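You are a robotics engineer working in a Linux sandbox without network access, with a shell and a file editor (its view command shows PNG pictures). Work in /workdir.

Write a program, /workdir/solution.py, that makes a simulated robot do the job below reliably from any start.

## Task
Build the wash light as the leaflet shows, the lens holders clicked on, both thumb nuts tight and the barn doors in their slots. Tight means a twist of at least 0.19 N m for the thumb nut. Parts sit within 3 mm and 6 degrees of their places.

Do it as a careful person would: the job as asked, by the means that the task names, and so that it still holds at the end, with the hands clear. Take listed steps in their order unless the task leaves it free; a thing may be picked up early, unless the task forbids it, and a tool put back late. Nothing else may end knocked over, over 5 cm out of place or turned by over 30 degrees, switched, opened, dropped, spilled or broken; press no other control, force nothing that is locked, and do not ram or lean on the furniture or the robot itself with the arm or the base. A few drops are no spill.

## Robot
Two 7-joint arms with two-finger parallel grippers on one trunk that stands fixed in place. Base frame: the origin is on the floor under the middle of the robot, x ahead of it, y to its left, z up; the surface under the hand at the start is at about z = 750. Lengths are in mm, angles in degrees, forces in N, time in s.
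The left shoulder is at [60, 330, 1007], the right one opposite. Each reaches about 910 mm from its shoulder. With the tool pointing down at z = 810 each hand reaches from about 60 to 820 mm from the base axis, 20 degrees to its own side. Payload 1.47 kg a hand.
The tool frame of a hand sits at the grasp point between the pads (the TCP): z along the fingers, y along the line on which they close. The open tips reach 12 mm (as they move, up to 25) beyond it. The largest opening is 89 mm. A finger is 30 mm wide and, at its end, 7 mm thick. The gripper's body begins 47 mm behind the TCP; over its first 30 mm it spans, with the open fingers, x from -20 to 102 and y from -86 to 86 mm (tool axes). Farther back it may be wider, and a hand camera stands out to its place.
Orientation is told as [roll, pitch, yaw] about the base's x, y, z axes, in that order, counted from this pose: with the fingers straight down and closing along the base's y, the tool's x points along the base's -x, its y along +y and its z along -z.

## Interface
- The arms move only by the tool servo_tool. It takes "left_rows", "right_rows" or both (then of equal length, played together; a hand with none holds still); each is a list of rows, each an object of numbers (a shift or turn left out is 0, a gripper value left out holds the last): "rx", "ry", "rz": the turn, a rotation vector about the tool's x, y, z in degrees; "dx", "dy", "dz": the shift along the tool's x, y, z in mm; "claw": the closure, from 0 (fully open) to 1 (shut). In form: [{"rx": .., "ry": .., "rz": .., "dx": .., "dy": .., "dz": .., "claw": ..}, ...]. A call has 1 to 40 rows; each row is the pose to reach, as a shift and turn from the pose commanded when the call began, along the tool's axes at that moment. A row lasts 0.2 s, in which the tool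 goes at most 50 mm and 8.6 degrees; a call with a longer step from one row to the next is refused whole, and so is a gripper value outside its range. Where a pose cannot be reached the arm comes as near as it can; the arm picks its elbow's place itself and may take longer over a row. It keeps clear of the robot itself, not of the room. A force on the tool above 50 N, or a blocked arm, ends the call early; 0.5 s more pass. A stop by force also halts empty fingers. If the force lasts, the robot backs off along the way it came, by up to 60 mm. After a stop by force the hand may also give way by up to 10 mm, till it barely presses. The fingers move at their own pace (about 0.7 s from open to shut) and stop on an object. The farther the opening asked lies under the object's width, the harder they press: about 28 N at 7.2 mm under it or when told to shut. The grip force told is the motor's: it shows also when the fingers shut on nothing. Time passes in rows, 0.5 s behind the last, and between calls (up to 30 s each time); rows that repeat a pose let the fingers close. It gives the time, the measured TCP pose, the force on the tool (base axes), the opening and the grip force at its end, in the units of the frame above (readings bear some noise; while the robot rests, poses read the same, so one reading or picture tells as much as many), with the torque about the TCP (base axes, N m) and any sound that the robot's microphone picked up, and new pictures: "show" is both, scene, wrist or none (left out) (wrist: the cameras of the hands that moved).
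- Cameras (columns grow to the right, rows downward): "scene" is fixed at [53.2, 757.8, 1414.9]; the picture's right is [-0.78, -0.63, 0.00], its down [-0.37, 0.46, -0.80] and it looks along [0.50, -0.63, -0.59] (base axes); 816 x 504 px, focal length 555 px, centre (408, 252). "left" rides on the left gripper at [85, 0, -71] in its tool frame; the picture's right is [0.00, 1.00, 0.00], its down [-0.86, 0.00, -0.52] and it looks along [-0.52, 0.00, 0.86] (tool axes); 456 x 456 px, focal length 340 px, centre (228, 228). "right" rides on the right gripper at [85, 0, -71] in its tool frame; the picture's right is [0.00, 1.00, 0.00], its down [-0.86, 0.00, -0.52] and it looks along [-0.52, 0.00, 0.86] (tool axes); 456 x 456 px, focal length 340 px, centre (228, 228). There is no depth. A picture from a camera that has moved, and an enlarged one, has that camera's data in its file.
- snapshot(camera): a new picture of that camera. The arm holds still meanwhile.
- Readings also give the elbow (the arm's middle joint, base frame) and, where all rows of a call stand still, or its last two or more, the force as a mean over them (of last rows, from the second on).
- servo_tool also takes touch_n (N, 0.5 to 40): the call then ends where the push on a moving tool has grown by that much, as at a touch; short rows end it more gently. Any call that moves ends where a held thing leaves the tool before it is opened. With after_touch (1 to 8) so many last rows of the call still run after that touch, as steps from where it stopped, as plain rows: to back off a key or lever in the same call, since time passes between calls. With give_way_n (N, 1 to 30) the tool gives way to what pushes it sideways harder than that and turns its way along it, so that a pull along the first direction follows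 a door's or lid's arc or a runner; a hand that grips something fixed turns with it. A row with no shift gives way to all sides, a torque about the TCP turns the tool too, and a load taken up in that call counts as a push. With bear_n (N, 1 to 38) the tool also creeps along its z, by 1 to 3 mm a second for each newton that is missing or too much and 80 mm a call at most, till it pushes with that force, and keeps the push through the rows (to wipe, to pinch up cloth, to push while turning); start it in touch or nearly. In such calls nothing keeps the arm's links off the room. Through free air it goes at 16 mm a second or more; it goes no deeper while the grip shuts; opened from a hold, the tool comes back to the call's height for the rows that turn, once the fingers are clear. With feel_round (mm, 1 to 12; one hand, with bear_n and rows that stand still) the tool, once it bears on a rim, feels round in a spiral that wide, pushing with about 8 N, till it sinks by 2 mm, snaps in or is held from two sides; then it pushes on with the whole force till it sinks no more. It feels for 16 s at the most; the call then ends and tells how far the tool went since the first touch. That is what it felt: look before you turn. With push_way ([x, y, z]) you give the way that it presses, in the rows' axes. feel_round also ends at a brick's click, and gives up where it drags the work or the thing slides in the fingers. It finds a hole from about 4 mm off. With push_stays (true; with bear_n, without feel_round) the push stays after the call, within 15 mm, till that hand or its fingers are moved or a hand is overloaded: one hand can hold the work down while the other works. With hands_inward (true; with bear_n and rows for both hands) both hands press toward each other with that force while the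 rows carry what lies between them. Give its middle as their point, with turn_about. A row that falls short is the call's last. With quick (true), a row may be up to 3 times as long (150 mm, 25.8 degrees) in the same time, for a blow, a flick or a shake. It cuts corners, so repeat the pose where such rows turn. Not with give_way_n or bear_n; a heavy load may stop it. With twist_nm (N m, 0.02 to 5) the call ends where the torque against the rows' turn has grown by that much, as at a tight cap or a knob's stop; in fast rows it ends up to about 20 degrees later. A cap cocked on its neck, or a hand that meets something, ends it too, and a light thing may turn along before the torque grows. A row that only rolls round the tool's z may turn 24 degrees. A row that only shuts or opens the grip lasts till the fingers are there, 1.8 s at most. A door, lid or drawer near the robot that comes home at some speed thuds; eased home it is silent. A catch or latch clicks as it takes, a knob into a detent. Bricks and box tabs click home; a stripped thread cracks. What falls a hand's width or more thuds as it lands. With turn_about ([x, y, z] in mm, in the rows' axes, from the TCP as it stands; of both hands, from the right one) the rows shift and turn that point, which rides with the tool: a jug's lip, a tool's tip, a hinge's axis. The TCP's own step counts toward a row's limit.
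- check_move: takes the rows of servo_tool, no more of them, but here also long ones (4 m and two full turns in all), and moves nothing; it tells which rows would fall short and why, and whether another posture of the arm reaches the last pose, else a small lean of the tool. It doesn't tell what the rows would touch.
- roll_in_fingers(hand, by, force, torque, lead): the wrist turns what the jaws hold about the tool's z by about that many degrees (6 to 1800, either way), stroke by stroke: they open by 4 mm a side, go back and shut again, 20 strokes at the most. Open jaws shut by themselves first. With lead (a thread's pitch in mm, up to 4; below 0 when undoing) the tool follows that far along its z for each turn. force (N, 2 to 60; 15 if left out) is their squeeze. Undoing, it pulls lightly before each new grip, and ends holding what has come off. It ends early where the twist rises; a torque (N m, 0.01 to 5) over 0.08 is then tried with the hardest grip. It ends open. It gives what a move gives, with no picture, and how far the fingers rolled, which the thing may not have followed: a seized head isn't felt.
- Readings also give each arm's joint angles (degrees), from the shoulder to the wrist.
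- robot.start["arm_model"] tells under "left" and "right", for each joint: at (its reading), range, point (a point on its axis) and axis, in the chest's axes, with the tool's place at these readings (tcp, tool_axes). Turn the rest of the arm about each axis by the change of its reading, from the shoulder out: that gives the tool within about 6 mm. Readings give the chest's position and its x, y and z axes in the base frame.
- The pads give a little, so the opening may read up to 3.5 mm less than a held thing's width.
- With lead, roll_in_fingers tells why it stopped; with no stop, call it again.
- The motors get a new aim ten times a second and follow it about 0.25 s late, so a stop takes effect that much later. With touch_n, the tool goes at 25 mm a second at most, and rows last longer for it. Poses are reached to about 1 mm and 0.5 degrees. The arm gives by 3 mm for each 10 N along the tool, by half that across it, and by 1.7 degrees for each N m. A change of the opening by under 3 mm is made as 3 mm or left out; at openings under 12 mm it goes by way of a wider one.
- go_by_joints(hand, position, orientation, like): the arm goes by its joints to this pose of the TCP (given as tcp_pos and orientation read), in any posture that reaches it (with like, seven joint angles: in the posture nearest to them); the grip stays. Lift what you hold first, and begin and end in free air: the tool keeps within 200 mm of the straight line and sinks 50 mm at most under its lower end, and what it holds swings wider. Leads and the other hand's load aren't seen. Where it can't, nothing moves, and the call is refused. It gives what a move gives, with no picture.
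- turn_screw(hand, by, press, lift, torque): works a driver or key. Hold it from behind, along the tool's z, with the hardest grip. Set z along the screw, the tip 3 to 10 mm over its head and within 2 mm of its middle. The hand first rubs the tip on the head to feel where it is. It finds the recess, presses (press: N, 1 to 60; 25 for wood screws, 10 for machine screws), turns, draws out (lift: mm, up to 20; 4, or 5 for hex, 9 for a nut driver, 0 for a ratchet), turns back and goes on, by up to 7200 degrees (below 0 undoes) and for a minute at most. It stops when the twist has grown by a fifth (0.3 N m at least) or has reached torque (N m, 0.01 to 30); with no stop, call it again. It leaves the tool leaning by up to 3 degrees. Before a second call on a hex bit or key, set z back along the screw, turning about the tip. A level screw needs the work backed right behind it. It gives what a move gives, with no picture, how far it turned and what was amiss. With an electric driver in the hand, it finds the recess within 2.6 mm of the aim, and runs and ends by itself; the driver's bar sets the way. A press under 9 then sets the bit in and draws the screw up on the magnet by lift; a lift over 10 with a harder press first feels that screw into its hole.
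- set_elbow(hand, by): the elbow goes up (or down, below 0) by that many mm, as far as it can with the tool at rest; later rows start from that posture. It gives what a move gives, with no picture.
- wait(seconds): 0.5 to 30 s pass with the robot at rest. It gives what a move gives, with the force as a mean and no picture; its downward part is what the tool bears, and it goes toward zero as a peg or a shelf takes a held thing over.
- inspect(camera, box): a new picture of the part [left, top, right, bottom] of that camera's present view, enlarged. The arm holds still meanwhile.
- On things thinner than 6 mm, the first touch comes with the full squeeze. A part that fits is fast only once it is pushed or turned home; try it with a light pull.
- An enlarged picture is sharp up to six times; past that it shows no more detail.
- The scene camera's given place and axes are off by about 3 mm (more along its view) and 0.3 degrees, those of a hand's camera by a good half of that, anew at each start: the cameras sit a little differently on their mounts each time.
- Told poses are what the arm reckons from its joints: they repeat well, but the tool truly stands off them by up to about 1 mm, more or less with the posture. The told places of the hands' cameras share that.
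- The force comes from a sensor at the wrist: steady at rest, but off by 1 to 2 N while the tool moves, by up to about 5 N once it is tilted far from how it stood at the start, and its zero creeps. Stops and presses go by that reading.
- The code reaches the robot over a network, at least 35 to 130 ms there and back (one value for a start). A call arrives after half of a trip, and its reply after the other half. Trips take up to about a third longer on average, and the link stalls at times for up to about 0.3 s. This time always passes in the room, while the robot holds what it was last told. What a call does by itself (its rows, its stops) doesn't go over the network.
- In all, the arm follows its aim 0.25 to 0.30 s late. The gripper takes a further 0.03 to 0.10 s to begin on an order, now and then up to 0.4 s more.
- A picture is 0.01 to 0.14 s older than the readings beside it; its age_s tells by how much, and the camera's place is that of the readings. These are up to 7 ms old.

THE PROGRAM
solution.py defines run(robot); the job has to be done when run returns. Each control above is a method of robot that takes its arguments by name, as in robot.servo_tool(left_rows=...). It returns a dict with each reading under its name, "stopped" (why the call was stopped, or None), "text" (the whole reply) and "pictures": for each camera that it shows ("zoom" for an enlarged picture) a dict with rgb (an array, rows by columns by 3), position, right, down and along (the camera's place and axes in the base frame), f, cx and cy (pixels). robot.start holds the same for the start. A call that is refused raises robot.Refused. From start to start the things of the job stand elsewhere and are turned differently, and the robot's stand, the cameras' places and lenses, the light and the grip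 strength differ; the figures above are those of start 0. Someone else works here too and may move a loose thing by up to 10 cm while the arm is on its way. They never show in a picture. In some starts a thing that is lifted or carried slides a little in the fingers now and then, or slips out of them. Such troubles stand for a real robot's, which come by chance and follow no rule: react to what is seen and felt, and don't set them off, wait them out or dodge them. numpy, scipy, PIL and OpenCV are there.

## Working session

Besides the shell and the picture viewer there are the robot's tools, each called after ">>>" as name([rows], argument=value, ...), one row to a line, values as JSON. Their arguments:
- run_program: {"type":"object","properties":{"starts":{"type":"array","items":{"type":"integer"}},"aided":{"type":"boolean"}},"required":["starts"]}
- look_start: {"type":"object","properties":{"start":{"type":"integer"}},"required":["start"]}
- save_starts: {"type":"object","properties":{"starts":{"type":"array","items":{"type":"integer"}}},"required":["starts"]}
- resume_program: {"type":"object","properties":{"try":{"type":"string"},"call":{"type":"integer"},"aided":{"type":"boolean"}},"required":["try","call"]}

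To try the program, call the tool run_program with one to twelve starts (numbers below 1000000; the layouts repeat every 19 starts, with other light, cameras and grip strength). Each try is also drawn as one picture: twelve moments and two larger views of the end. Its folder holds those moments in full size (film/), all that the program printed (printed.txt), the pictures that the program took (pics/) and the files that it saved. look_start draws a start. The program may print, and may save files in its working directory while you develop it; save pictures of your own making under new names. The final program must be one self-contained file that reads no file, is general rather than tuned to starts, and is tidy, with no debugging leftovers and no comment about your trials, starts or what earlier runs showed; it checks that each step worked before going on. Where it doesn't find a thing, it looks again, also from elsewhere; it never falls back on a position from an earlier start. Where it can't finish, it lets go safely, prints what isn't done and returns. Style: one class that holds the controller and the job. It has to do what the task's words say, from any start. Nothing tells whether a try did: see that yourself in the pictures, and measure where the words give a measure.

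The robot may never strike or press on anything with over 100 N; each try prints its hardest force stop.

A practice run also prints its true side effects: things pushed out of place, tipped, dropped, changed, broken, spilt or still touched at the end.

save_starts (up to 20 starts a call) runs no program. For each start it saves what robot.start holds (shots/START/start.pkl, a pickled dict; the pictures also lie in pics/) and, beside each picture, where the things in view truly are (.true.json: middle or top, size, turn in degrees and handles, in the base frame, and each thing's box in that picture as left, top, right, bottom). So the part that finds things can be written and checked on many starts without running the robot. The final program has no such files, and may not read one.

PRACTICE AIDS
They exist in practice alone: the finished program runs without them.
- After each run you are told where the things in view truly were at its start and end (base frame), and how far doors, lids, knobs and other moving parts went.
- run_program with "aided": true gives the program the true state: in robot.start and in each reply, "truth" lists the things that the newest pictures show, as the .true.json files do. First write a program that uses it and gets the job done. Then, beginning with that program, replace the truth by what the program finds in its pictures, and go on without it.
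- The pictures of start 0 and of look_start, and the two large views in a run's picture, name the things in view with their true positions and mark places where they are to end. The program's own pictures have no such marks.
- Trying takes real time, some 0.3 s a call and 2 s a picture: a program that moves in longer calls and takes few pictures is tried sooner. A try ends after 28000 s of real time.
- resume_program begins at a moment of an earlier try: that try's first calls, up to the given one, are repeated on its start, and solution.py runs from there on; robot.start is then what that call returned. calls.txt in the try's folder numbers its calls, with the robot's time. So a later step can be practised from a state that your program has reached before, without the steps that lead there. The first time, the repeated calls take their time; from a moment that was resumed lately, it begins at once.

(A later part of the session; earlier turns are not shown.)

>>> run_program(starts=[34,35,36,37,40,52,49,39], aided=true)

```text
start 34: the program ran to its end; ended at 1101 s after 340 calls; force stops 0; side effects: none; picture: runs/016_start34/film.png
truly, at the start (base frame, mm): wash light housing middle [653.0, 100.0, 800.0], turned 108.0 degrees; frosted lens middle [533.0, -290.0, 758.0], turned -97.0 degrees; frosted lens middle [485.0, -211.0, 758.0], turned 42.0 degrees; frosted lens middle [455.0, -139.0, 758.0], turned -103.0 degrees; frosted lens middle [713.0, -299.0, 758.0], turned -133.0 degrees; front cover middle [692.0, 490.0, 774.0], turned -96.0 degrees; cover spacer middle [570.0, -88.0, 765.0], turned 98.0 degrees; cover spacer middle [429.0, -6.0, 765.0], turned -152.0 degrees; long barn door middle [715.0, -166.0, 800.0], turned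 -87.0 degrees; long barn door middle [675.0, -167.0, 800.0], turned -87.0 degrees; short barn door middle [634.0, -169.0, 800.0], turned -87.0 degrees; short barn door middle [594.0, -171.0, 800.0], turned -87.0 degrees; lens holder middle [507.0, 473.0, 760.0], turned 95.0 degrees; lens holder middle [479.0, 355.0, 760.0], turned 85.0 degrees; lens holder middle [587.0, 278.0, 760.0], turned 62.0 degrees; lens holder middle [466.0, 181.0, 760.0], turned -40.0 degrees
truly, at the end (base frame, mm): wash light housing middle [650.0, 100.0, 800.0], turned 107.0 degrees; frosted lens middle [625.0, 122.0, 827.0], turned 56.0 degrees; frosted lens middle [680.0, 139.0, 827.0], turned 150.0 degrees; frosted lens middle [697.0, 85.0, 827.0], turned -71.0 degrees; frosted lens middle [642.0, 67.0, 827.0], turned -56.0 degrees; front cover middle [661.0, 103.0, 829.0], turned -73.0 degrees; long barn door middle [606.0, 86.0, 875.0], turned 107.0 degrees; long barn door middle [717.0, 119.0, 875.0], turned -73.0 degrees; short barn door middle [686.0, 20.0, 875.0], turned -163.0 degrees; short barn door middle [636.0, 185.0, 875.0], turned 16.0 degrees; thumb nut middle [679.0, 46.0, 849.0], turned 27.0 degrees; thumb nut middle [643.0, 160.0, 849.0], turned 113.0 degrees
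.3 j [ -11   36   36   89  -24   63 -162] fingers rolled: 900.0 strokes: 6
  [275] roll [643.7, 160.4, 876.9] F [-0.1, 0.3, 0.1] w 39.5 j [  6  32  12  89  -7  60 -35] fingers rolled: 258.0 strokes: 4 stopped: the twist at the wrist rose to the torque asked for
  work [-0.35  0.41 -0.33 -0.1 ] 0.94 476 [0.03 0.04 0.06 0.03]
  placed [-1.09  0.67 -0.96  0.   -0.  ] 0.91 67 [0.15 0.38 0.55 0.3  0.01]
mark 13 call 278 t 963.2
13 long barn door left [ 674. -166.] 32 180 0
  rack [ 1.  -2.3  0.  -0.3] 0.96 259
  rack [-0.  -0.  -0.2 -0. ] 0.98 186
  [283] grip [674.6, -158.3, 842.2] F [-0.8, 0.8, 0.2] w 2.1 j [ 20  66  29  49   2  50 -60] 
  work [ 0.09 -1.12 -0.21 -0.08] 0.96 557 [0.05 0.05 0.1  0.04]
  [289] down -0.4 off [0.3 0.3] [714.2, 128.2, 916.6] F [-0.7, 0.5, 3.2] w 2.1 j [-14  39  31  85  14  46 -72] 
  end -0.4
  placed [-1.01  0.09 -0.41 -0.03  1.18] 0.95 263 [0.08 0.15 0.31 0.05 0.09]
mark 14 call 293 t 994.0
14 short barn door left [ 595. -172.] 16 180 0
  rack [-0.5  0.4  0.2 -0.1] 0.85 476
  rack [-0.3 -0.  -0.5  0. ] 0.74 298
  [298] grip [593.7, -166.9, 844.2] F [0.7, 0.5, 0.3] w 2.1 j [ 25  55  25  63 -10  54 -44] 
  work [0.28 1.11 0.02 0.08] 0.77 440 [0.04 0.06 0.12 0.05]
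  [303] down -0.7 off [ 0.  -0.5] [632.3, 184.2, 918.5] F [-0.3, 0.1, 1.6] w 2.1 j [ 17  17   0 108 -12  42  42] 
  end -0.7
  placed [ 0.9  -1.59 -1.16 -0.14  1.19] 0.73 144 [0.21 0.17 0.44 0.15 0.17]
mark 15 call 307 t 1023.8
15 short barn door right [ 634. -170.] 16 0 0
  rack [ 0.3  0.9 -0.1  0.1] 0.84 454
  rack [ 0.1 -0.3 -0.4 -0.1] 0.83 437
  [315] grip [634.4, -174.8, 844.6] F [-0.2, -0.4, 0.1] w 2.1 j [-15  34  30  99   0  49 -82] 
  work [-0.45 -0.63 -0.22 -0.05] 0.87 510 [0.05 0.05 0.12 0.05]
  [320] down -0.3 off [-0.2  0.2] [681.0, 18.5, 919.1] F [-0.9, -0.8, 2.9] w 2.1 j [ 25  40   8  73 -12  52  19] 
  end -0.3
  placed [-0.64  1.29 -1.73  0.19 -1.44] 0.68 135 [0.11 0.16 0.33 0.14 0.14]
mark 16 call 324 t 1061.8
16 long barn door right [ 714. -165.] 0 0 0
  rack [ 0.2 -0.2 -0.3  0.1] 0.95 785
  rack [-0.1  0.1 -0.4 -0.1] 0.92 487
  [329] grip [714.6, -164.9, 844.6] F [-0.5, -0.6, 0.0] w 2.1 j [  3  50  19  65 -16  67 -71] 
  TRUE held long barn door [ 0.4 -0.2  2.9] tilt 0
  work [-0.36  0.39 -0.36 -0.01] 0.86 503 [0.04 0.03 0.11 0.04]
  [335] down 2.6 off [-0.7  0.1] [605.4, 85.4, 921.8] F [-0.1, -0.4, 0.4] w 2.1 j [ 40  50  -5  50   4  80 109] 
  end 2.6
  placed [-0.83 -0.95 -0.22 -0.    1.13] 0.84 233 [0.1  0.13 0.37 0.06 0.11]
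The wash light is built.

start 35: the program ran to its end; ended at 1576 s after 525 calls; force stops 0; side effects: none; picture: runs/016_start35/film.png
truly, at the start (base frame, mm): wash light housing middle [428.0, -40.0, 800.0], turned 87.0 degrees; frosted lens middle [404.0, -232.0, 758.0], turned 59.0 degrees; frosted lens middle [343.0, -207.0, 758.0], turned -99.0 degrees; frosted lens middle [586.0, -185.0, 758.0], turned -114.0 degrees; frosted lens middle [558.0, -67.0, 758.0], turned 179.0 degrees; front cover middle [588.0, 309.0, 774.0], turned -114.0 degrees; cover spacer middle [343.0, 149.0, 765.0], turned 119.0 degrees; cover spacer middle [583.0, 50.0, 765.0], turned 15.0 degrees; long barn door middle [582.0, -376.0, 800.0], turned -85.0 degrees; long barn door middle [542.0, -380.0, 800.0], turned -85.0 degrees; short barn door middle [501.0, -384.0, 800.0], turned -85.0 degrees; short barn door middle [461.0, -387.0, 800.0], turned -85.0 degrees; lens holder middle [309.0, 65.0, 760.0], turned 28.0 degrees; lens holder middle [270.0, -125.0, 760.0], turned 80.0 degrees; lens holder middle [420.0, 239.0, 760.0], turned 79.0 degrees; lens holder middle [354.0, 218.0, 760.0], turned -49.0 degrees
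truly, at the end (base frame, mm): wash light housing middle [428.0, -40.0, 800.0], turned 88.0 degrees; front cover middle [439.0, -41.0, 829.0], turned -93.0 degrees; long barn door middle [582.0, -376.0, 800.0], turned -85.0 degrees
.7] tilt 0
  held [-0.06  0.09  0.45 -0.03 -0.   -0.  ] 0.85 72
  work [ 0.4   0.29 -0.29  0.09] 0.95 440 [0.03 0.04 0.06 0.03]
  [272] down 5.7 off [-0.6 -0.1] [441.9, 21.8, 879.5] F [-0.4, -0.1, 1.0] w 26.0 j [ -3   9  41 125   1  43 -57] 
  end 5.7
  placed [-0.39  0.51  5.4  -0.   -0.  ] 0.93 76 [0.09 0.34 0.67 0.3  0.01]
mark 13 call 275 t 762.6
  work [ 0.24 -0.11 -0.25 -0.09] 0.94 470 [0.03 0.04 0.06 0.03]
  placed [-0.74  0.73  5.43 -0.   -0.  ] 0.84 73 [0.09 0.35 0.5  0.3  0.01]
  [279] roll [441.5, 18.9, 876.3] F [-0.4, -0.3, 0.5] w 39.3 j [ -21   23   65  119  -26   53 -175] fingers rolled: 1040.0 strokes: 7
  [281] roll [441.4, 19.4, 875.8] F [-0.4, -0.4, 0.6] w 39.3 j [ -22   23   66  119  -26   54 -175] fingers rolled: 900.0 strokes: 6
  [283] roll [441.0, 19.7, 877.9] F [-0.2, -0.2, 0.6] w 39.5 j [  4  12  36 120  -9  50 -31] fingers rolled: 232.0 strokes: 4 stopped: the twist at the wrist rose to the torque asked for
  work [-0.7   0.48 -0.15  0.37] 0.94 473 [0.03 0.04 0.06 0.03]
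  placed [-0.79  1.04 -1.01  0.   -0.  ] 0.91 67 [0.09 0.38 0.55 0.3  0.01]
mark 13 call 286 t 931.2
13 long barn door right [ 540. -380.] 0 0 180
  rack [ 0.7  0.  -0.3 -0.1] 0.92 362
  rack [-1.  -0.4 -0.5 -0.1] 0.81 228
  [292] grip [541.2, -380.1, 844.2] F [0.6, -0.3, 0.5] w 2.1 j [  10   13  -16  124    6   44 -105] 
  TRUE held long barn door [ 0.8  3.5 14.9] tilt 7
  work [-0.35 -0.22  0.14 -0.35] 0.85 519 [0.05 0.03 0.09 0.04]
  [297] down 12.6 off [-0.1 -0. ] [496.4, -43.9, 931.9] F [0.6, -0.4, 0.5] w 1.6 j [ 32  11   2 109   0  59 -54] 
  [298] bear 5 {'give_way_n': 1} [497.0, -43.6, 931.7] F [0.3, -1.0, 4.8] w 1.6 j [ 32  11   2 109   0  59 -54] 
Trying again: it slipped out of the fingers.
  search long barn door [497. -41. 823.]
Trying again: the long barn door is not to be seen.
  search long barn door [497. -41. 823.]
Trying again: the long barn door is not to be seen.
  search long barn door [497. -41. 823.]
Trying again: the long barn door is not to be seen.
  search long barn door [497. -41. 823.]
Trying again: the long barn door is not to be seen.
  search long barn door [497. -41. 823.]
Trying again: the long barn door is not to be seen.
  search long barn door [497. -41. 823.]
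Trying again: the long barn door is not to be seen.
  search long barn door [497. -41. 823.]
Trying again: the long barn door is not to be seen.
Not done: long barn door not built in, long barn door not built in, short barn door not built in, short barn door not built in

start 36: the program ran to its end; ended at 1552 s after 531 calls; force stops 0; side effects: none; picture: runs/016_start36/film.png
truly, at the start (base frame, mm): wash light housing middle [456.0, 72.0, 800.0], turned -95.0 degrees; frosted lens middle [577.0, -112.0, 758.0], turned -107.0 degrees; frosted lens middle [491.0, -118.0, 758.0], turned -46.0 degrees; frosted lens middle [609.0, 165.0, 758.0], turned -172.0 degrees; frosted lens middle [490.0, -271.0, 758.0], turned 140.0 degrees; front cover middle [573.0, 364.0, 774.0], turned -4.0 degrees; cover spacer middle [346.0, -9.0, 765.0], turned -107.0 degrees; cover spacer middle [602.0, 241.0, 765.0], turned 5.0 degrees; long barn door middle [717.0, -197.0, 800.0], turned -91.0 degrees; long barn door middle [677.0, -196.0, 800.0], turned -91.0 degrees; short barn door middle [636.0, -196.0, 800.0], turned -91.0 degrees; short barn door middle [596.0, -196.0, 800.0], turned -91.0 degrees; lens holder middle [322.0, 189.0, 760.0], turned 133.0 degrees; lens holder middle [410.0, 221.0, 760.0], turned -180.0 degrees; lens holder middle [663.0, 226.0, 760.0], turned -11.0 degrees; lens holder middle [353.0, 431.0, 760.0], turned -139.0 degrees
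truly, at the end (base frame, mm): wash light housing middle [455.0, 71.0, 800.0], turned -96.0 degrees
7 -55] fingers rolled: 308.0 strokes: 4 stopped: the twist at the wrist rose to the torque asked for
  work [-0.16  0.28 -0.57  0.  ] 0.96 491 [0.03 0.04 0.06 0.03]
  placed [-0.68  0.76 -0.55  0.    0.  ] 0.88 65 [0.1  0.4  0.56 0.3  0.01]
mark 13 call 260 t 852.2
13 long barn door right [ 676. -196.] 0 0 0
  rack [ 0.5 -0.  -0.2  0. ] 0.86 331
  rack [-1.2 -0.4 -0.6 -0.3] 0.83 237
  [266] grip [676.2, -195.7, 845.0] F [-0.2, 0.4, 0.7] w 2.1 j [ -4  40  22  83 -16  60 -68] 
  work [-0.04  0.01 -0.54  0.04] 0.92 637 [0.04 0.03 0.08 0.03]
  [271] down -0.3 off [-0.3 -0. ] [387.0, 79.4, 919.2] F [-0.3, 0.2, 1.0] w 2.1 j [ 20  15  34 109  -9  59 -26] 
  end -0.3
  placed [-1.5   0.72 -0.07  0.56  0.36] 0.93 257 [0.11 0.11 0.27 0.06 0.1 ]
mark 14 call 275 t 889.6
14 short barn door right [ 595. -196.] 0 0 180
  rack [ 0.2  0.4 -0.2  0.1] 0.96 502
  rack [-0.   0.4 -0.6  0. ] 0.92 376
  [280] grip [595.6, -194.8, 844.7] F [-0.1, 0.3, 0.8] w 2.1 j [ -4  25  20 106 -11  50 -68] 
  work [ 0.36  0.08 -0.36  0.  ] 0.87 471 [0.05 0.04 0.14 0.05]
  [286] down 0.1 off [ 0.4 -0.7] [454.5, 157.4, 919.4] F [-0.9, -0.6, 4.2] w 2.1 j [41 34 14 79 -8 68 63] 
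  end 0.1
  [287] bear 1.5 {'give_way_n': 1} [454.1, 156.4, 919.4] F [-0.5, 0.3, 1.1] w 2.1 j [41 34 14 79 -8 68 63] 
  placed [ 0.2   1.34 -0.27  0.14  1.21] 0.72 142 [0.18 0.2  0.46 0.15 0.17]
mark 15 call 291 t 922.4
15 long barn door right [ 715. -196.] 0 0 0
  rack [ 0.9 -0.2  0.1  0.1] 0.94 721
  rack [-0.2 -0.3 -0.6  0.1] 0.96 390
  [297] grip [715.6, -196.5, 844.5] F [-0.2, 0.2, 0.9] w 2.1 j [ -1  49  20  68 -17  66 -70] 
   [299] servo_tool stopped=stopped in row 16 (right hand): the held thing left the tool; the commanded pose is now the measured one heard=thud
Trying again: it slipped out of the fingers.
  search long barn door [537.  39. 869.]
Trying again: the long barn door is not to be seen.
  search long barn door [537.  39. 869.]
Trying again: the long barn door is not to be seen.
  search long barn door [537.  39. 869.]
Trying again: the long barn door is not to be seen.
  search long barn door [537.  39. 869.]
Trying again: the long barn door is not to be seen.
  search long barn door [537.  39. 869.]
Trying again: the long barn door is not to be seen.
  search long barn door [537.  39. 869.]
Trying again: the long barn door is not to be seen.
  search long barn door [537.  39. 869.]
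Trying again: the long barn door is not to be seen.
Not done: long barn door not built in, short barn door not built in

start 37: the program ran to its end; ended at 1110 s after 440 calls; force stops 0; side effects: none; picture: runs/016_start37/film.png
truly, at the start (base frame, mm): wash light housing middle [465.0, -92.0, 800.0], turned -11.0 degrees; frosted lens middle [365.0, 38.0, 758.0], turned 8.0 degrees; frosted lens middle [232.0, -361.0, 758.0], turned 150.0 degrees; frosted lens middle [427.0, -308.0, 758.0], turned 91.0 degrees; frosted lens middle [295.0, 28.0, 758.0], turned 140.0 degrees; front cover middle [523.0, 350.0, 774.0], turned -165.0 degrees; cover spacer middle [538.0, 59.0, 765.0], turned -15.0 degrees; cover spacer middle [338.0, 208.0, 765.0], turned -101.0 degrees; long barn door middle [615.0, -304.0, 800.0], turned -95.0 degrees; long barn door middle [576.0, -301.0, 800.0], turned -95.0 degrees; short barn door middle [534.0, -297.0, 800.0], turned -95.0 degrees; short barn door middle [495.0, -293.0, 800.0], turned -95.0 degrees; lens holder middle [221.0, 55.0, 760.0], turned 118.0 degrees; lens holder middle [412.0, 191.0, 760.0], turned 120.0 degrees; lens holder middle [555.0, 172.0, 760.0], turned 70.0 degrees; lens holder middle [617.0, 130.0, 760.0], turned 7.0 degrees
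truly, at the end (base frame, mm): wash light housing middle [466.0, -89.0, 800.0], turned -8.0 degrees; frosted lens middle [498.0, -76.0, 827.0], turned 114.0 degrees; front cover middle [465.0, -100.0, 829.0], turned 172.0 degrees; long barn door middle [615.0, -304.0, 800.0], turned -95.0 degrees; long barn door middle [576.0, -301.0, 800.0], turned -95.0 degrees; thumb nut middle [524.0, -108.0, 855.0], turned -40.0 degrees
ut [ 522. -114.  838.]
11 thumb nut right [366. 112.] 0 120 330
  spot [-1.   0.7] 0.84 72
  spot [-0.   0.3] 0.87 79
  [405] grip [365.1, 113.2, 785.2] F [2.7, 0.2, 0.2] w 25.9 j [ 58  27  -2 112   2  40 114] 
  TRUE held cover spacer [ 3.1  5.1 55.7] tilt 0
  held [0.02 0.1  5.86 0.03 0.   0.  ] 0.33 31
  work [ 2.42  3.47 -0.24  2.33] 0.89 376 [0.04 0.04 0.07 0.04]
  [413] down 15.3 off [0.6 0. ] [524.9, -108.8, 889.3] F [0.9, -0.5, -0.5] w 24.8 j [  11   14   16  113   -4   54 -114] 
  [414] bear 5 {'give_way_n': 1} [524.9, -108.8, 889.3] F [1.2, -0.8, 3.8] w 24.8 j [  11   14   16  114   -4   53 -114] 
  [415] bear 8 {'feel_round': 3} [523.4, -109.9, 889.7] F [2.1, -0.1, -0.1] w 24.8 j [  10   13   16  115   -4   52 -114] the right : [-1.6, -1.2, 0.3] stopped in row 10 (right hand): it sank and bears again, or is held from two sides; 
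  [416] bear 8 {'feel_round': 6} [528.4, -113.5, 889.0] F [0.9, -0.5, 7.3] w 24.8 j [  10   13   16  115   -4   51 -114] the right : [4.6, -4.1, -0.1]
  end 15.1
  [417] bear 1.5 {'give_way_n': 1} [527.8, -113.4, 889.5] F [1.8, 0.2, 0.3] w 24.8 j [  10   13   16  114   -4   52 -114] 
  TRUE held cover spacer [ 0.8 -0.6 54.1] tilt 0
  held [ 0.01  0.28  6.06 -0.03 -0.    0.  ] 0.43 40
  work [-0.09 -0.27 -0.39 -0.03] 0.87 359 [0.05 0.04 0.07 0.04]
  [422] down 15.7 off [-0.8  0.4] [525.9, -108.8, 889.5] F [1.9, -0.2, -0.6] w 24.8 j [  10   14   16  114   -5   53 -113] 
  [423] bear 5 {'give_way_n': 1} [526.0, -108.8, 889.3] F [1.6, -0.6, 4.4] w 24.8 j [  10   14   16  113   -5   53 -113] 
  [424] bear 8 {'feel_round': 3} [523.7, -110.9, 889.7] F [2.8, 0.6, -0.8] w 24.8 j [  10   13   16  116   -4   51 -114] the right : [-2.2, -2.1, 0.3] stopped in row 10 (right hand): it sank and bears again, or is held from two sides; 
  [425] bear 8 {'feel_round': 6} [518.9, -111.9, 889.6] F [3.9, -3.1, 8.4] w 24.8 j [   9   11   17  117   -4   50 -114] the right : [-5.6, -1.5, 0.0]
  end 15.8
  [426] bear 1.5 {'give_way_n': 1} [516.2, -110.9, 889.6] F [2.3, -0.4, 0.0] w 24.8 j [   9   12   17  117   -4   51 -114] 
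Trying again: it does not go in.
  [432] down -9.6 off [-0.2 -0. ] [364.5, 113.1, 775.6] F [1.9, 0.2, -0.4] w 24.8 j [ 52  28   4 113  -3  39 118] 
11 thumb nut right [365. 111.] 0 120 330
  spot [-1.1  3.4] 0.45 39
Trying again: it is not where it was.
Not done: thumb nut not built in, thumb nut not built in, long barn door not built in, long barn door not built in, short barn door not built in, short barn door not built in

start 40: the program ran to its end; ended at 613 s after 260 calls; force stops 0; side effects: none; picture: runs/016_start40/film.png
truly, at the start (base frame, mm): wash light housing middle [630.0, 64.0, 800.0], turned -88.0 degrees; frosted lens middle [452.0, -243.0, 758.0], turned 155.0 degrees; frosted lens middle [489.0, -150.0, 758.0], turned -162.0 degrees; frosted lens middle [433.0, -63.0, 758.0], turned 176.0 degrees; frosted lens middle [593.0, -98.0, 758.0], turned -30.0 degrees; front cover middle [743.0, 336.0, 774.0], turned -87.0 degrees; cover spacer middle [812.0, 81.0, 765.0], turned -29.0 degrees; cover spacer middle [681.0, -107.0, 765.0], turned -36.0 degrees; long barn door middle [677.0, -243.0, 800.0], turned -77.0 degrees; long barn door middle [638.0, -253.0, 800.0], turned -77.0 degrees; short barn door middle [597.0, -262.0, 800.0], turned -77.0 degrees; short barn door middle [558.0, -271.0, 800.0], turned -77.0 degrees; lens holder middle [514.0, 245.0, 760.0], turned -119.0 degrees; lens holder middle [477.0, 117.0, 760.0], turned 17.0 degrees; lens holder middle [434.0, 192.0, 760.0], turned 88.0 degrees; lens holder middle [565.0, 424.0, 760.0], turned 57.0 degrees
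truly, at the end (base frame, mm): wash light housing middle [630.0, 64.0, 800.0], turned -88.0 degrees; frosted lens middle [589.0, 91.0, 827.0], turned 21.0 degrees; frosted lens middle [591.0, 34.0, 827.0], turned 110.0 degrees; frosted lens middle [647.0, 93.0, 827.0], turned -123.0 degrees; frosted lens middle [649.0, 36.0, 827.0], turned -88.0 degrees; front cover middle [743.0, 336.0, 774.0], turned -87.0 degrees; cover spacer middle [620.0, 4.0, 821.0], turned 46.0 degrees; cover spacer middle [697.0, -122.0, 758.0], turned 47.0 degrees; long barn door middle [677.0, -243.0, 800.0], turned -77.0 degrees; long barn door middle [638.0, -253.0, 800.0], turned -77.0 degrees; short barn door middle [597.0, -262.0, 800.0], turned -77.0 degrees; short barn door middle [558.0, -271.0, 800.0], turned -77.0 degrees; lens holder middle [649.0, 36.0, 816.0], turned 107.0 degrees; lens holder middle [589.0, 92.0, 816.0], turned -4.0 degrees; lens holder middle [647.0, 94.0, 816.0], turned 151.0 degrees; lens holder middle [591.0, 34.0, 816.0], turned -61.0 degrees
 68 38] 
  [201] bear 5 {'give_way_n': 1} [588.0, 90.8, 851.9] F [-0.9, 0.2, -0.1] w 35.9 j [37 48  3 65 -2 67 38] 
  end -0.7
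  placed [ 0.25 -0.54  0.95 -0.   -0.  ] 0.74 63 [0.28 0.11 0.44 0.3  0.01]
mark 7 call 204 t 469.1
7 lens right [594. -98.] 8 330 0
  spot [-1.2 -0.8] 0.88 75
  spot [ 0.2 -0.3] 0.91 77
  [209] grip [595.1, -99.4, 783.3] F [-0.1, -0.2, -0.3] w 35.9 j [  -2   41   28   94  -15   54 -120] 
  held [ 0.06 -0.39  0.09 -0.11  0.    0.  ] 0.73 59
  work [-0.04 -0.83 -0.54 -0.03] 0.85 245 [0.04 0.07 0.1  0.05]
  [215] down -0.1 off [-0.2  0.2] [648.4, 32.4, 851.2] F [-0.5, -1.1, 2.5] w 35.9 j [ 18  50  19  66  -8  62 -58] 
  end -0.1
  placed [-0.02  0.42 -0.25 -0.   -0.  ] 0.68 58 [0.11 0.3  0.76 0.3  0.01]
mark 8 call 218 t 495.4
8 spacer left [ 681. -106.] 16 135 180
  spot [ 0.3 -0. ] 0.98 79
  spot [ 0.  -0.4] 0.94 76
  [224] grip [677.0, -103.1, 795.6] F [0.3, 0.2, 1.1] w 15.9 j [ 37  59  -4  61   8  45 -15] 
   [226] servo_tool stopped=stopped in row 4 (left hand): the held thing left the tool; the commanded pose is now the measured one heard=None
Trying again: it slipped out of the fingers.
  search spacer [678. -88. 809.]
8 spacer right [ 692. -117.] 8 240 300
  spot [-1.6 -1.3] 0.33 27
Trying again: it is not where it was.
  search spacer [ 692. -117.  750.]
8 spacer left [812.  80.] 24 165 330
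  spot [0.6 0.3] 1.0 60
  spot [ 0.  -0.4] 0.96 77
  [249] grip [805.0, 82.8, 793.5] F [0.2, 0.1, 1.1] w 15.5 j [ 26  62 -13  59  15  36  -3] 
  held [-0.   -0.08  1.34 -0.08 -0.   -0.  ] 0.56 24
  work [ 0.37  0.95 -0.04 -0.04] 0.84 309 [0.04 0.07 0.13 0.05]
  [254] down 12.9 off [ 0.1 -0.7] [616.9, -2.8, 862.3] F [0.1, 0.0, 0.9] w 15.5 j [ 67  54 -46  72  12  67  92] 
  end 12.9
  placed [ 0.15  0.8  -1.03 -0.   -0.  ] 0.69 27 [0.27 0.36 2.   0.3  0.01]
mark 9 call 257 t 600.3
Trying again: no hand can bring the spacer to its place.
Trying again: no hand can bring the spacer to its place.
Trying again: no hand can bring the spacer to its place.
Trying again: no hand can bring the spacer to its place.
Trying again: no hand can bring the spacer to its place.
Trying again: no hand can bring the spacer to its place.
Trying again: no hand can bring the spacer to its place.
Trying again: no hand can bring the spacer to its place.
Not done: spacer not built in, cover not built in, thumb nut not built in, thumb nut not built in, long barn door not built in, long barn door not built in, short barn door not built in, short barn door not built in

start 52: the program ran to its end; ended at 640 s after 244 calls; force stops 0; side effects: none; picture: runs/016_start52/film.png
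truly, at the start (base frame, mm): wash light housing middle [645.0, 96.0, 800.0], turned -96.0 degrees; frosted lens middle [495.0, -35.0, 758.0], turned -44.0 degrees; frosted lens middle [529.0, -327.0, 758.0], turned -92.0 degrees; frosted lens middle [783.0, 9.0, 758.0], turned -131.0 degrees; frosted lens middle [742.0, -120.0, 758.0], turned -162.0 degrees; front cover middle [658.0, 399.0, 774.0], turned 106.0 degrees; cover spacer middle [535.0, 187.0, 765.0], turned -1.0 degrees; cover spacer middle [475.0, 231.0, 765.0], turned 107.0 degrees; long barn door middle [721.0, -240.0, 800.0], turned -90.0 degrees; long barn door middle [681.0, -240.0, 800.0], turned -90.0 degrees; short barn door middle [640.0, -240.0, 800.0], turned -90.0 degrees; short barn door middle [600.0, -240.0, 800.0], turned -90.0 degrees; lens holder middle [784.0, 275.0, 760.0], turned -91.0 degrees; lens holder middle [439.0, 94.0, 760.0], turned 114.0 degrees; lens holder middle [789.0, 177.0, 760.0], turned 109.0 degrees; lens holder middle [527.0, 382.0, 760.0], turned -31.0 degrees
truly, at the end (base frame, mm): wash light housing middle [644.0, 95.0, 800.0], turned -96.0 degrees; frosted lens middle [495.0, -35.0, 758.0], turned -44.0 degrees; frosted lens middle [529.0, -327.0, 758.0], turned -92.0 degrees; frosted lens middle [783.0, 9.0, 758.0], turned -131.0 degrees; frosted lens middle [742.0, -120.0, 758.0], turned -162.0 degrees; front cover middle [658.0, 399.0, 774.0], turned 106.0 degrees; cover spacer middle [535.0, 187.0, 765.0], turned -1.0 degrees; cover spacer middle [475.0, 231.0, 765.0], turned 107.0 degrees; long barn door middle [721.0, -240.0, 800.0], turned -90.0 degrees; long barn door middle [681.0, -240.0, 800.0], turned -90.0 degrees; short barn door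 middle [640.0, -240.0, 800.0], turned -90.0 degrees; short barn door middle [600.0, -240.0, 800.0], turned -90.0 degrees; lens holder middle [601.0, 71.0, 816.0], turned 7.0 degrees; lens holder middle [665.0, 122.0, 816.0], turned -40.0 degrees; lens holder middle [789.0, 177.0, 760.0], turned 109.0 degrees; lens holder middle [607.0, 129.0, 816.0], turned 22.0 degrees
ound': 3} [607.7, 128.9, 837.2] F [0.1, -0.2, 1.0] w 34.7 j [ 21  29   0 100   0  50  29] the left : [-0.7, 0.2, -1.0] heard: snap stopped in row 10 (left hand): it sank and bears again, or is held from two sides; 
  placed [-1.19  0.01 -1.57  0.    0.  ] 0.95 94 [0.23 0.08 0.39 0.3  0.01]
mark 2 call 76 t 191.0
2 lens holder left [783. 275.] 8 180 15
  spot [1.1 0.7] 0.96 95
  spot [0. 0.] 0.67 66
  [81] grip [781.8, 275.0, 780.6] F [0.2, 0.0, 0.0] w 36.0 j [ 5 59 -1 60  0 53  4] 
  held [-0.18 -0.39  0.57 -0.02  0.    0.  ] 0.82 74
  work [-0.39  0.03 -0.41  0.08] 0.93 268 [0.04 0.04 0.09 0.05]
  [86] down 1.2 off [ 0.5 -0.2] [603.0, 68.9, 838.0] F [-1.7, 0.2, 3.2] w 36.0 j [ 43  38 -20  86   6  62 122] 
  [87] bear 19 {'give_way_n': 2} [602.7, 68.8, 837.5] F [-2.8, 0.9, 17.5] w 36.0 j [ 43  38 -20  87   6  61 122] 
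  [88] bear 19 {'feel_round': 3} [601.5, 69.5, 836.3] F [-1.3, -0.4, 0.8] w 36.0 j [ 42  37 -19  88   8  60 121] the left : [-1.1, 0.8, -1.1] heard: snap stopped in row 10 (left hand): it sank and bears again, or is held from two sides; 
  placed [-0.79 -1.16 -2.74  0.    0.  ] 0.93 92 [0.07 0.21 0.37 0.3  0.01]
mark 3 call 91 t 226.4
3 lens holder left [789. 178.] 8 180 135
  spot [ 1.3 -0. ] 0.92 91
  spot [-0.  -0.3] 0.55 54
Trying again: it is not where it was.
  search lens holder [790. 178. 750.]
Trying again: the lens holder is not to be seen.
  search lens holder [790. 178. 750.]
3 lens holder left [791. 178.] 8 180 135
  spot [-0.7 -1.2] 0.99 98
  spot [-0.2  0.3] 0.53 52
Trying again: it is not where it was.
  search lens holder [790. 177. 750.]
Trying again: the lens holder is not to be seen.
  search lens holder [790. 177. 750.]
3 lens holder left [790. 177.] 8 180 135
  spot [-0.6  0.3] 0.97 96
  spot [ 0.3 -0.4] 0.59 58
Trying again: it is not where it was.
  search lens holder [790. 178. 750.]
Trying again: the lens holder is not to be seen.
  search lens holder [790. 178. 750.]
3 lens holder left [790. 178.] 8 180 135
  spot [-0.4 -0.5] 0.91 90
  spot [ 0.2 -0.1] 0.56 55
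Trying again: it is not where it was.
  search lens holder [790. 177. 750.]
Trying again: the lens holder is not to be seen.
Not done: lens holder not built in, lens not built in, lens not built in, lens not built in, lens not built in, spacer not built in, spacer not built in, cover not built in, thumb nut not built in, thumb nut not built in, long barn door not built in, long barn door not built in, short barn door not built in, short barn door not built in

start 49: the program ran to its end; ended at 1190 s after 351 calls; force stops 0; side effects: none; picture: runs/016_start49/film.png
truly, at the start (base frame, mm): wash light housing middle [632.0, -5.0, 800.0], turned -178.0 degrees; frosted lens middle [470.0, -357.0, 758.0], turned 148.0 degrees; frosted lens middle [578.0, -153.0, 758.0], turned 113.0 degrees; frosted lens middle [380.0, -313.0, 758.0], turned 69.0 degrees; frosted lens middle [440.0, -212.0, 758.0], turned 91.0 degrees; front cover middle [735.0, 399.0, 774.0], turned -17.0 degrees; cover spacer middle [444.0, 77.0, 765.0], turned 64.0 degrees; cover spacer middle [556.0, 213.0, 765.0], turned 158.0 degrees; long barn door middle [687.0, -237.0, 800.0], turned -86.0 degrees; long barn door middle [647.0, -241.0, 800.0], turned -86.0 degrees; short barn door middle [606.0, -244.0, 800.0], turned -86.0 degrees; short barn door middle [566.0, -247.0, 800.0], turned -86.0 degrees; lens holder middle [459.0, 318.0, 760.0], turned 6.0 degrees; lens holder middle [401.0, 159.0, 760.0], turned 35.0 degrees; lens holder middle [503.0, 409.0, 760.0], turned 179.0 degrees; lens holder middle [500.0, 112.0, 760.0], turned 1.0 degrees
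truly, at the end (base frame, mm): wash light housing middle [608.0, 13.0, 800.0], turned -174.0 degrees; front cover middle [606.0, 24.0, 829.0], turned 5.0 degrees; long barn door middle [612.0, -34.0, 875.0], turned -175.0 degrees; long barn door middle [601.0, 80.0, 875.0], turned -174.0 degrees; short barn door middle [521.0, 16.0, 875.0], turned 95.0 degrees; short barn door middle [692.0, 31.0, 875.0], turned 96.0 degrees; thumb nut middle [547.0, 18.0, 849.0], turned -117.0 degrees
3 call 273 t 1012.2
13 short barn door left [ 581. -248.] 24 180 180
  rack [ 3.3  1.4  0.1 -0.5] 0.71 236
Trying again: the fingers met something on their way down.
13 short barn door right [ 584. -246.] 24 0 0
  rack [ 0.3 -0.1  0.4  0.2] 0.68 172
Trying again: the fingers met something on their way down.
13 short barn door right [ 624. -243.] 24 0 0
  rack [-2.1 -0.7  0.3 -0.2] 0.54 210
Trying again: the rack is not where it was.
  search door rack [ 644. -241.  750.]
13 short barn door right [ 567. -248.] 24 180 0
  rack [-1.4  1.   0.1  0.1] 0.94 398
  rack [ 1.3  0.1  0.  -0.3] 0.91 199
  [294] grip [565.2, -239.7, 843.6] F [1.0, -0.1, -0.5] w 2.0 j [ 17  21   2 111 -29  57 122] 
  work [ 1.11 -1.   -0.87  0.22] 0.92 474 [0.06 0.04 0.13 0.05]
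  [300] down -0.1 off [-0.   0.1] [693.5, 24.0, 917.6] F [-3.3, 0.8, 1.7] w 2.0 j [  4  59  42  51 -13  70 -67] 
  end -0.1
  placed [ 0.79  0.09 -3.99  0.61 -3.62] 0.7 88 [0.74 0.8  2.29 0.14 0.59]
mark 14 call 304 t 1089.6
14 long barn door right [ 646. -241.] 8 0 0
  rack [-0.2 -0.7 -1.1  0.2] 0.87 461
  rack [ 0.4  0.2 -0.1 -0.2] 0.94 407
  [309] grip [645.9, -244.0, 844.7] F [-0.4, 0.6, -0.1] w 2.0 j [-24  36  36  96 -16  54 -79] 
  work [-0.04  0.66 -0.21  0.03] 0.88 492 [0.05 0.04 0.1  0.04]
  [315] down 0.0 off [-0.1 -0.4] [599.0, 81.5, 919.5] F [-0.7, 0.3, 1.4] w 2.0 j [ 24  41  22  70 -21  66  42] 
  end 0.0
  placed [ 0.14  0.5  -5.03  0.37 -3.01] 0.8 222 [0.12 0.11 0.23 0.05 0.1 ]
mark 15 call 319 t 1119.3
15 short barn door right [ 607. -244.] 0 180 0
  rack [-0.4  0.1 -0.5  0.1] 0.97 616
  rack [-0.2 -0.3 -0.1  0.2] 0.96 538
  [325] grip [605.9, -243.9, 844.9] F [-0.1, 0.2, -0.1] w 2.0 j [  4  24   5 107  -3  50  96] 
  work [-0.42  0.58 -0.32 -0.04] 0.88 475 [0.04 0.05 0.12 0.05]
  [331] down -0.4 off [-0.2 -0.2] [521.6, 15.2, 919.2] F [-0.1, 0.3, -0.1] w 2.0 j [  4  28  40  94 -20  65 -46] 
  end -0.4
  placed [-0.84 -0.16  0.64  0.   -1.41] 0.86 171 [0.17 0.16 0.47 0.14 0.13]
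mark 16 call 335 t 1154.2
16 long barn door right [ 686. -238.] 0 0 0
  rack [ 0.3 -0.5 -0.2 -0.1] 0.98 801
  rack [ 0.1  0.6 -0.4  0. ] 0.95 484
  [340] grip [686.1, -238.3, 843.8] F [-0.6, 0.5, -0.2] w 2.0 j [-14  43  31  82 -23  62 -74] 
  work [ 0.07 -1.03 -0.46 -0.01] 0.9 433 [0.06 0.04 0.11 0.05]
  [346] down 0.5 off [-0.2  0.1] [612.0, -34.2, 918.8] F [-1.1, 0.1, 2.5] w 2.0 j [ 13  35  21  79 -13  69  30] 
  end 0.5
  placed [ 0.33  0.75 -2.43  0.15 -1.69] 0.72 200 [0.15 0.13 0.34 0.05 0.12]
The wash light is built.

start 39: the program ran to its end; ended at 1041 s after 327 calls; force stops 0; side effects: none; picture: runs/016_start39/film.png
truly, at the start (base frame, mm): wash light housing middle [421.0, 57.0, 800.0], turned -87.0 degrees; frosted lens middle [244.0, -38.0, 758.0], turned 17.0 degrees; frosted lens middle [267.0, -203.0, 758.0], turned -45.0 degrees; frosted lens middle [466.0, -87.0, 758.0], turned 100.0 degrees; frosted lens middle [351.0, -91.0, 758.0], turned 133.0 degrees; front cover middle [561.0, 381.0, 774.0], turned 1.0 degrees; cover spacer middle [323.0, 196.0, 765.0], turned -83.0 degrees; cover spacer middle [489.0, 226.0, 765.0], turned -146.0 degrees; long barn door middle [567.0, -247.0, 800.0], turned -93.0 degrees; long barn door middle [527.0, -245.0, 800.0], turned -93.0 degrees; short barn door middle [486.0, -243.0, 800.0], turned -93.0 degrees; short barn door middle [446.0, -240.0, 800.0], turned -93.0 degrees; lens holder middle [253.0, 87.0, 760.0], turned 163.0 degrees; lens holder middle [396.0, 314.0, 760.0], turned -171.0 degrees; lens holder middle [260.0, 303.0, 760.0], turned -57.0 degrees; lens holder middle [568.0, 106.0, 760.0], turned -85.0 degrees
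truly, at the end (base frame, mm): frosted lens middle [379.0, 84.0, 827.0], turned -86.0 degrees; frosted lens middle [382.0, 26.0, 827.0], turned -27.0 degrees; frosted lens middle [440.0, 29.0, 827.0], turned -108.0 degrees; frosted lens middle [437.0, 87.0, 827.0], turned 16.0 degrees; front cover middle [409.0, 57.0, 829.0], turned 92.0 degrees; long barn door middle [351.0, 55.0, 875.0], turned -88.0 degrees; short barn door middle [406.0, 143.0, 875.0], turned -178.0 degrees; thumb nut middle [407.0, 116.0, 849.0], turned -83.0 degrees
kes: 7
  [260] roll [407.6, 116.3, 876.5] F [-0.1, 0.3, -0.4] w 39.1 j [  23   -5    8  138    1   46 -157] fingers rolled: 900.0 strokes: 6
  [262] roll [407.3, 115.2, 878.1] F [-0.3, 0.6, -0.8] w 39.6 j [ 18  -4  14 138   1  47 -41] fingers rolled: 285.0 strokes: 5 stopped: the twist at the wrist rose to the torque asked for
  work [-0.2   0.6  -0.28 -0.1 ] 0.95 465 [0.03 0.04 0.06 0.03]
  placed [-0.88  0.31 -1.13  0.    0.  ] 0.89 66 [0.09 0.37 0.54 0.3  0.01]
mark 13 call 265 t 904.6
13 long barn door right [ 525. -244.] 0 0 0
  rack [ 1.1 -2.2 -0.4  0.1] 0.91 355
  rack [-1.4  0.  -0.7 -0.1] 0.89 256
  [272] grip [526.6, -245.8, 844.7] F [-1.2, -0.2, 0.3] w 2.1 j [-28  14  39 125 -12  45 -68] 
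  work [ 0.12 -1.19 -0.33 -0.06] 0.94 653 [0.04 0.03 0.08 0.03]
  [277] down -0.1 off [-0. -0.] [351.9, 53.8, 919.3] F [-0.1, -0.5, 0.8] w 2.1 j [ -4  10  59 118 -10  57 -32] 
  end -0.1
  placed [-1.08  0.09  0.69  0.59 -1.36] 0.94 261 [0.11 0.11 0.28 0.06 0.1 ]
mark 14 call 283 t 943.9
14 short barn door right [ 445. -242.] 0 0 180
  rack [ 0.5  0.9 -0.   0.1] 0.94 514
  rack [ 0.3 -0.1 -0.2 -0.1] 0.95 386
  [288] grip [445.9, -240.6, 844.2] F [0.0, -0.4, 0.1] w 2.1 j [ 35  -3 -22 142  -2  40 -72] 
  work [ 0.3   0.26 -0.18 -0.05] 0.93 503 [0.05 0.04 0.12 0.05]
  [293] down -0.0 off [-0.1 -0.3] [407.7, 141.8, 919.0] F [0.6, 0.0, 3.0] w 2.1 j [58 25 -6 92  3 63 50] 
  end -0.0
  placed [0.54 2.09 0.15 0.06 1.26] 0.71 140 [0.17 0.21 0.46 0.15 0.17]
mark 15 call 297 t 973.8
15 long barn door right [ 566. -247.] 0 0 0
  rack [ 0.6 -0.5 -0.2  0.2] 0.95 720
  rack [ 0.1 -0.  -0.2 -0. ] 0.94 391
  [302] grip [566.0, -246.8, 844.7] F [-0.5, 0.1, -0.1] w 2.1 j [ 18  17 -10 117   4  46 -81] 
  work [-0.56 -0.34  0.11  0.08] 0.94 590 [0.04 0.03 0.09 0.04]
  [307] down -0.5 off [0.3 0.1] [467.4, 58.2, 919.3] F [0.2, 0.1, 0.5] w 2.1 j [ 42  20   2  99  -1  61 -48] 
  end -0.5
  placed [-1.21 -0.7   0.59  0.2  -3.94] 0.9 245 [0.12 0.13 0.33 0.06 0.1 ]
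mark 16 call 311 t 1004.6
16 short barn door right [ 486. -244.] 0 0 180
  rack [-0.4  0.8 -0.2 -0.1] 0.94 811
  rack [-0.2 -0.4 -0.1  0. ] 0.96 725
  [316] grip [486.1, -243.1, 843.8] F [-0.1, 0.3, 0.2] w 2.1 j [ 24   4 -12 134   1  42 -77] 
  work [-0.   -0.11 -0.46  0.09] 0.95 471 [0.06 0.04 0.13 0.05]
  [321] down 0.2 off [-0.1 -0.2] [413.1, -30.3, 918.5] F [0.0, 0.1, 0.5] w 2.1 j [ 36   2   4 123   0  55  38] 
  end 0.2
  placed [ 0.81  2.07 -0.    0.53  1.31] 0.75 148 [0.16 0.21 0.44 0.15 0.17]
The wash light is built.
```

```bash
cd /workdir; for s in 34 35 36 37 40 52 49 39; do echo "== $s"; awk '/^[0-9]+ /{k=$0} /TRUE|left the tool|Trying/{print k " :: " $0}' runs/016_start$s/printed.txt | cut -c1-170 | uniq | head -24; done
```

```text
== 34
6 lens right [ 533. -290.] 8 240 105 ::    [144] servo_tool stopped=stopped in row 5 (right hand): the held thing left the tool; the commanded pose is now the measured on
6 lens right [ 533. -290.] 8 240 105 :: Trying again: it slipped out of the fingers.
11 thumb nut left [476.  -0.] 0 135 165 ::   TRUE held cover spacer [ 0.8  0.5 53.7] tilt 0
12 thumb nut right [ 637. -300.] 16 255 135 ::   TRUE held cover spacer [-15.4  -1.9  51.9] tilt 0
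16 long barn door right [ 714. -165.] 0 0 0 ::   TRUE held long barn door [ 0.4 -0.2  2.9] tilt 0
== 35
5 lens left [ 403. -232.] 0 240 15 ::    [129] servo_tool stopped=stopped in row 9 (left hand): the held thing left the tool; the commanded pose is now the measured one h
5 lens left [ 403. -232.] 0 240 15 :: Trying again: it slipped out of the fingers.
5 lens right [ 587. -185.] 0 315 15 ::    [140] servo_tool stopped=stopped in row 9 (right hand): the held thing left the tool; the commanded pose is now the measured one
5 lens right [ 587. -185.] 0 315 15 :: Trying again: it slipped out of the fingers.
11 thumb nut left [453. 164.] 0 255 165 ::   TRUE held cover spacer [ 0.1 -1.1 51.9] tilt 0
12 thumb nut left [ 307. -349.] 8 120 0 ::   TRUE held cover spacer [-8.   1.1 51.7] tilt 0
13 long barn door right [ 540. -380.] 0 0 180 ::   TRUE held long barn door [ 0.8  3.5 14.9] tilt 7
13 long barn door right [ 540. -380.] 0 0 180 :: Trying again: it slipped out of the fingers.
13 long barn door right [ 540. -380.] 0 0 180 :: Trying again: the long barn door is not to be seen.
== 36
4 lens left [611. 165.] 0 225 195 ::   TRUE held frosted lens [-0.1 -0.3  3.2] tilt 0
7 lens right [ 577. -111.] 0 300 0 ::   TRUE held frosted lens [ 0.5 -0.3 -1.4] tilt 3
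11 thumb nut left [595.  63.] 0 180 345 ::   TRUE held cover spacer [ 0.1 -0.3 52.9] tilt 0
12 thumb nut left [351. 325.] 0 255 180 ::   TRUE held cover spacer [-1.3 -0.3 53.3] tilt 0
15 long barn door right [ 715. -196.] 0 0 0 ::    [299] servo_tool stopped=stopped in row 16 (right hand): the held thing left the tool; the commanded pose is now the mea
15 long barn door right [ 715. -196.] 0 0 0 :: Trying again: it slipped out of the fingers.
15 long barn door right [ 715. -196.] 0 0 0 :: Trying again: the long barn door is not to be seen.
== 37
7 lens right [ 428. -309.] 0 30 105 :: Trying again: it is not where it was.
11 thumb nut left [433. 113.] 0 75 30 ::   TRUE held cover spacer [-0.7  1.2 52.9] tilt 0
11 thumb nut left [433. 113.] 0 75 30 :: Trying again: it is not in its place.
11 thumb nut left [433. 113.] 0 75 30 :: Trying again: the thumb nut is not to be seen.
11 thumb nut right [366. 112.] 0 120 330 ::   TRUE held cover spacer [ 3.1  5.1 55.7] tilt 0
11 thumb nut right [366. 112.] 0 120 330 ::   TRUE held cover spacer [ 0.8 -0.6 54.1] tilt 0
11 thumb nut right [366. 112.] 0 120 330 :: Trying again: it does not go in.
11 thumb nut right [365. 111.] 0 120 330 :: Trying again: it is not where it was.
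== 40
2 lens holder left [476. 117.] 0 45 195 :: Trying again: it is not where it was.
2 lens holder left [476. 117.] 0 45 195 :: Trying again: the lens holder is not to be seen.
2 lens holder left [433. 191.] 0 45 195 ::   TRUE held lens holder [-0.1 -0.5 -3.9] tilt 0
3 lens holder left [477. 117.] 0 75 135 :: Trying again: it is not where it was.
3 lens holder left [492. 185.] 0 60 135 ::   [160] bear 1.5 {'give_way_n': 1} [587.5, 93.5, 851.5] F [0.2, 0.2, 1.1] w 21.8 j [  2  30  26  98 -16  55 -99] stopped in row
8 spacer left [ 681. -106.] 16 135 180 ::    [226] servo_tool stopped=stopped in row 4 (left hand): the held thing left the tool; the commanded pose is now the measured o
8 spacer left [ 681. -106.] 16 135 180 :: Trying again: it slipped out of the fingers.
8 spacer right [ 692. -117.] 8 240 300 :: Trying again: it is not where it was.
8 spacer left [812.  80.] 24 165 330 :: Trying again: no hand can bring the spacer to its place.
== 52
3 lens holder left [789. 178.] 8 180 135 :: Trying again: it is not where it was.
3 lens holder left [789. 178.] 8 180 135 :: Trying again: the lens holder is not to be seen.
3 lens holder left [791. 178.] 8 180 135 :: Trying again: it is not where it was.
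3 lens holder left [791. 178.] 8 180 135 :: Trying again: the lens holder is not to be seen.
3 lens holder left [790. 177.] 8 180 135 :: Trying again: it is not where it was.
3 lens holder left [790. 177.] 8 180 135 :: Trying again: the lens holder is not to be seen.
3 lens holder left [790. 178.] 8 180 135 :: Trying again: it is not where it was.
3 lens holder left [790. 178.] 8 180 135 :: Trying again: the lens holder is not to be seen.
== 49
12 thumb nut left [715. 121.] 0 240 0 ::   TRUE held cover spacer [ 0.5  0.8 53.4] tilt 0
13 short barn door left [ 581. -248.] 24 180 180 :: Trying again: the fingers met something on their way down.
13 short barn door right [ 584. -246.] 24 0 0 :: Trying again: the fingers met something on their way down.
13 short barn door right [ 624. -243.] 24 0 0 :: Trying again: the rack is not where it was.
== 39
5 lens right [352. -92.] 0 105 75 ::   TRUE held frosted lens [ 1.7  1.2 -0.7] tilt 1
11 thumb nut left [240. -95.] 0 195 345 ::   TRUE held cover spacer [ 0.2 -2.  53.7] tilt 0
12 thumb nut left [ 538. -123.] -8 240 180 ::   TRUE held cover spacer [ 7.2  0.7 53.1] tilt 0
```

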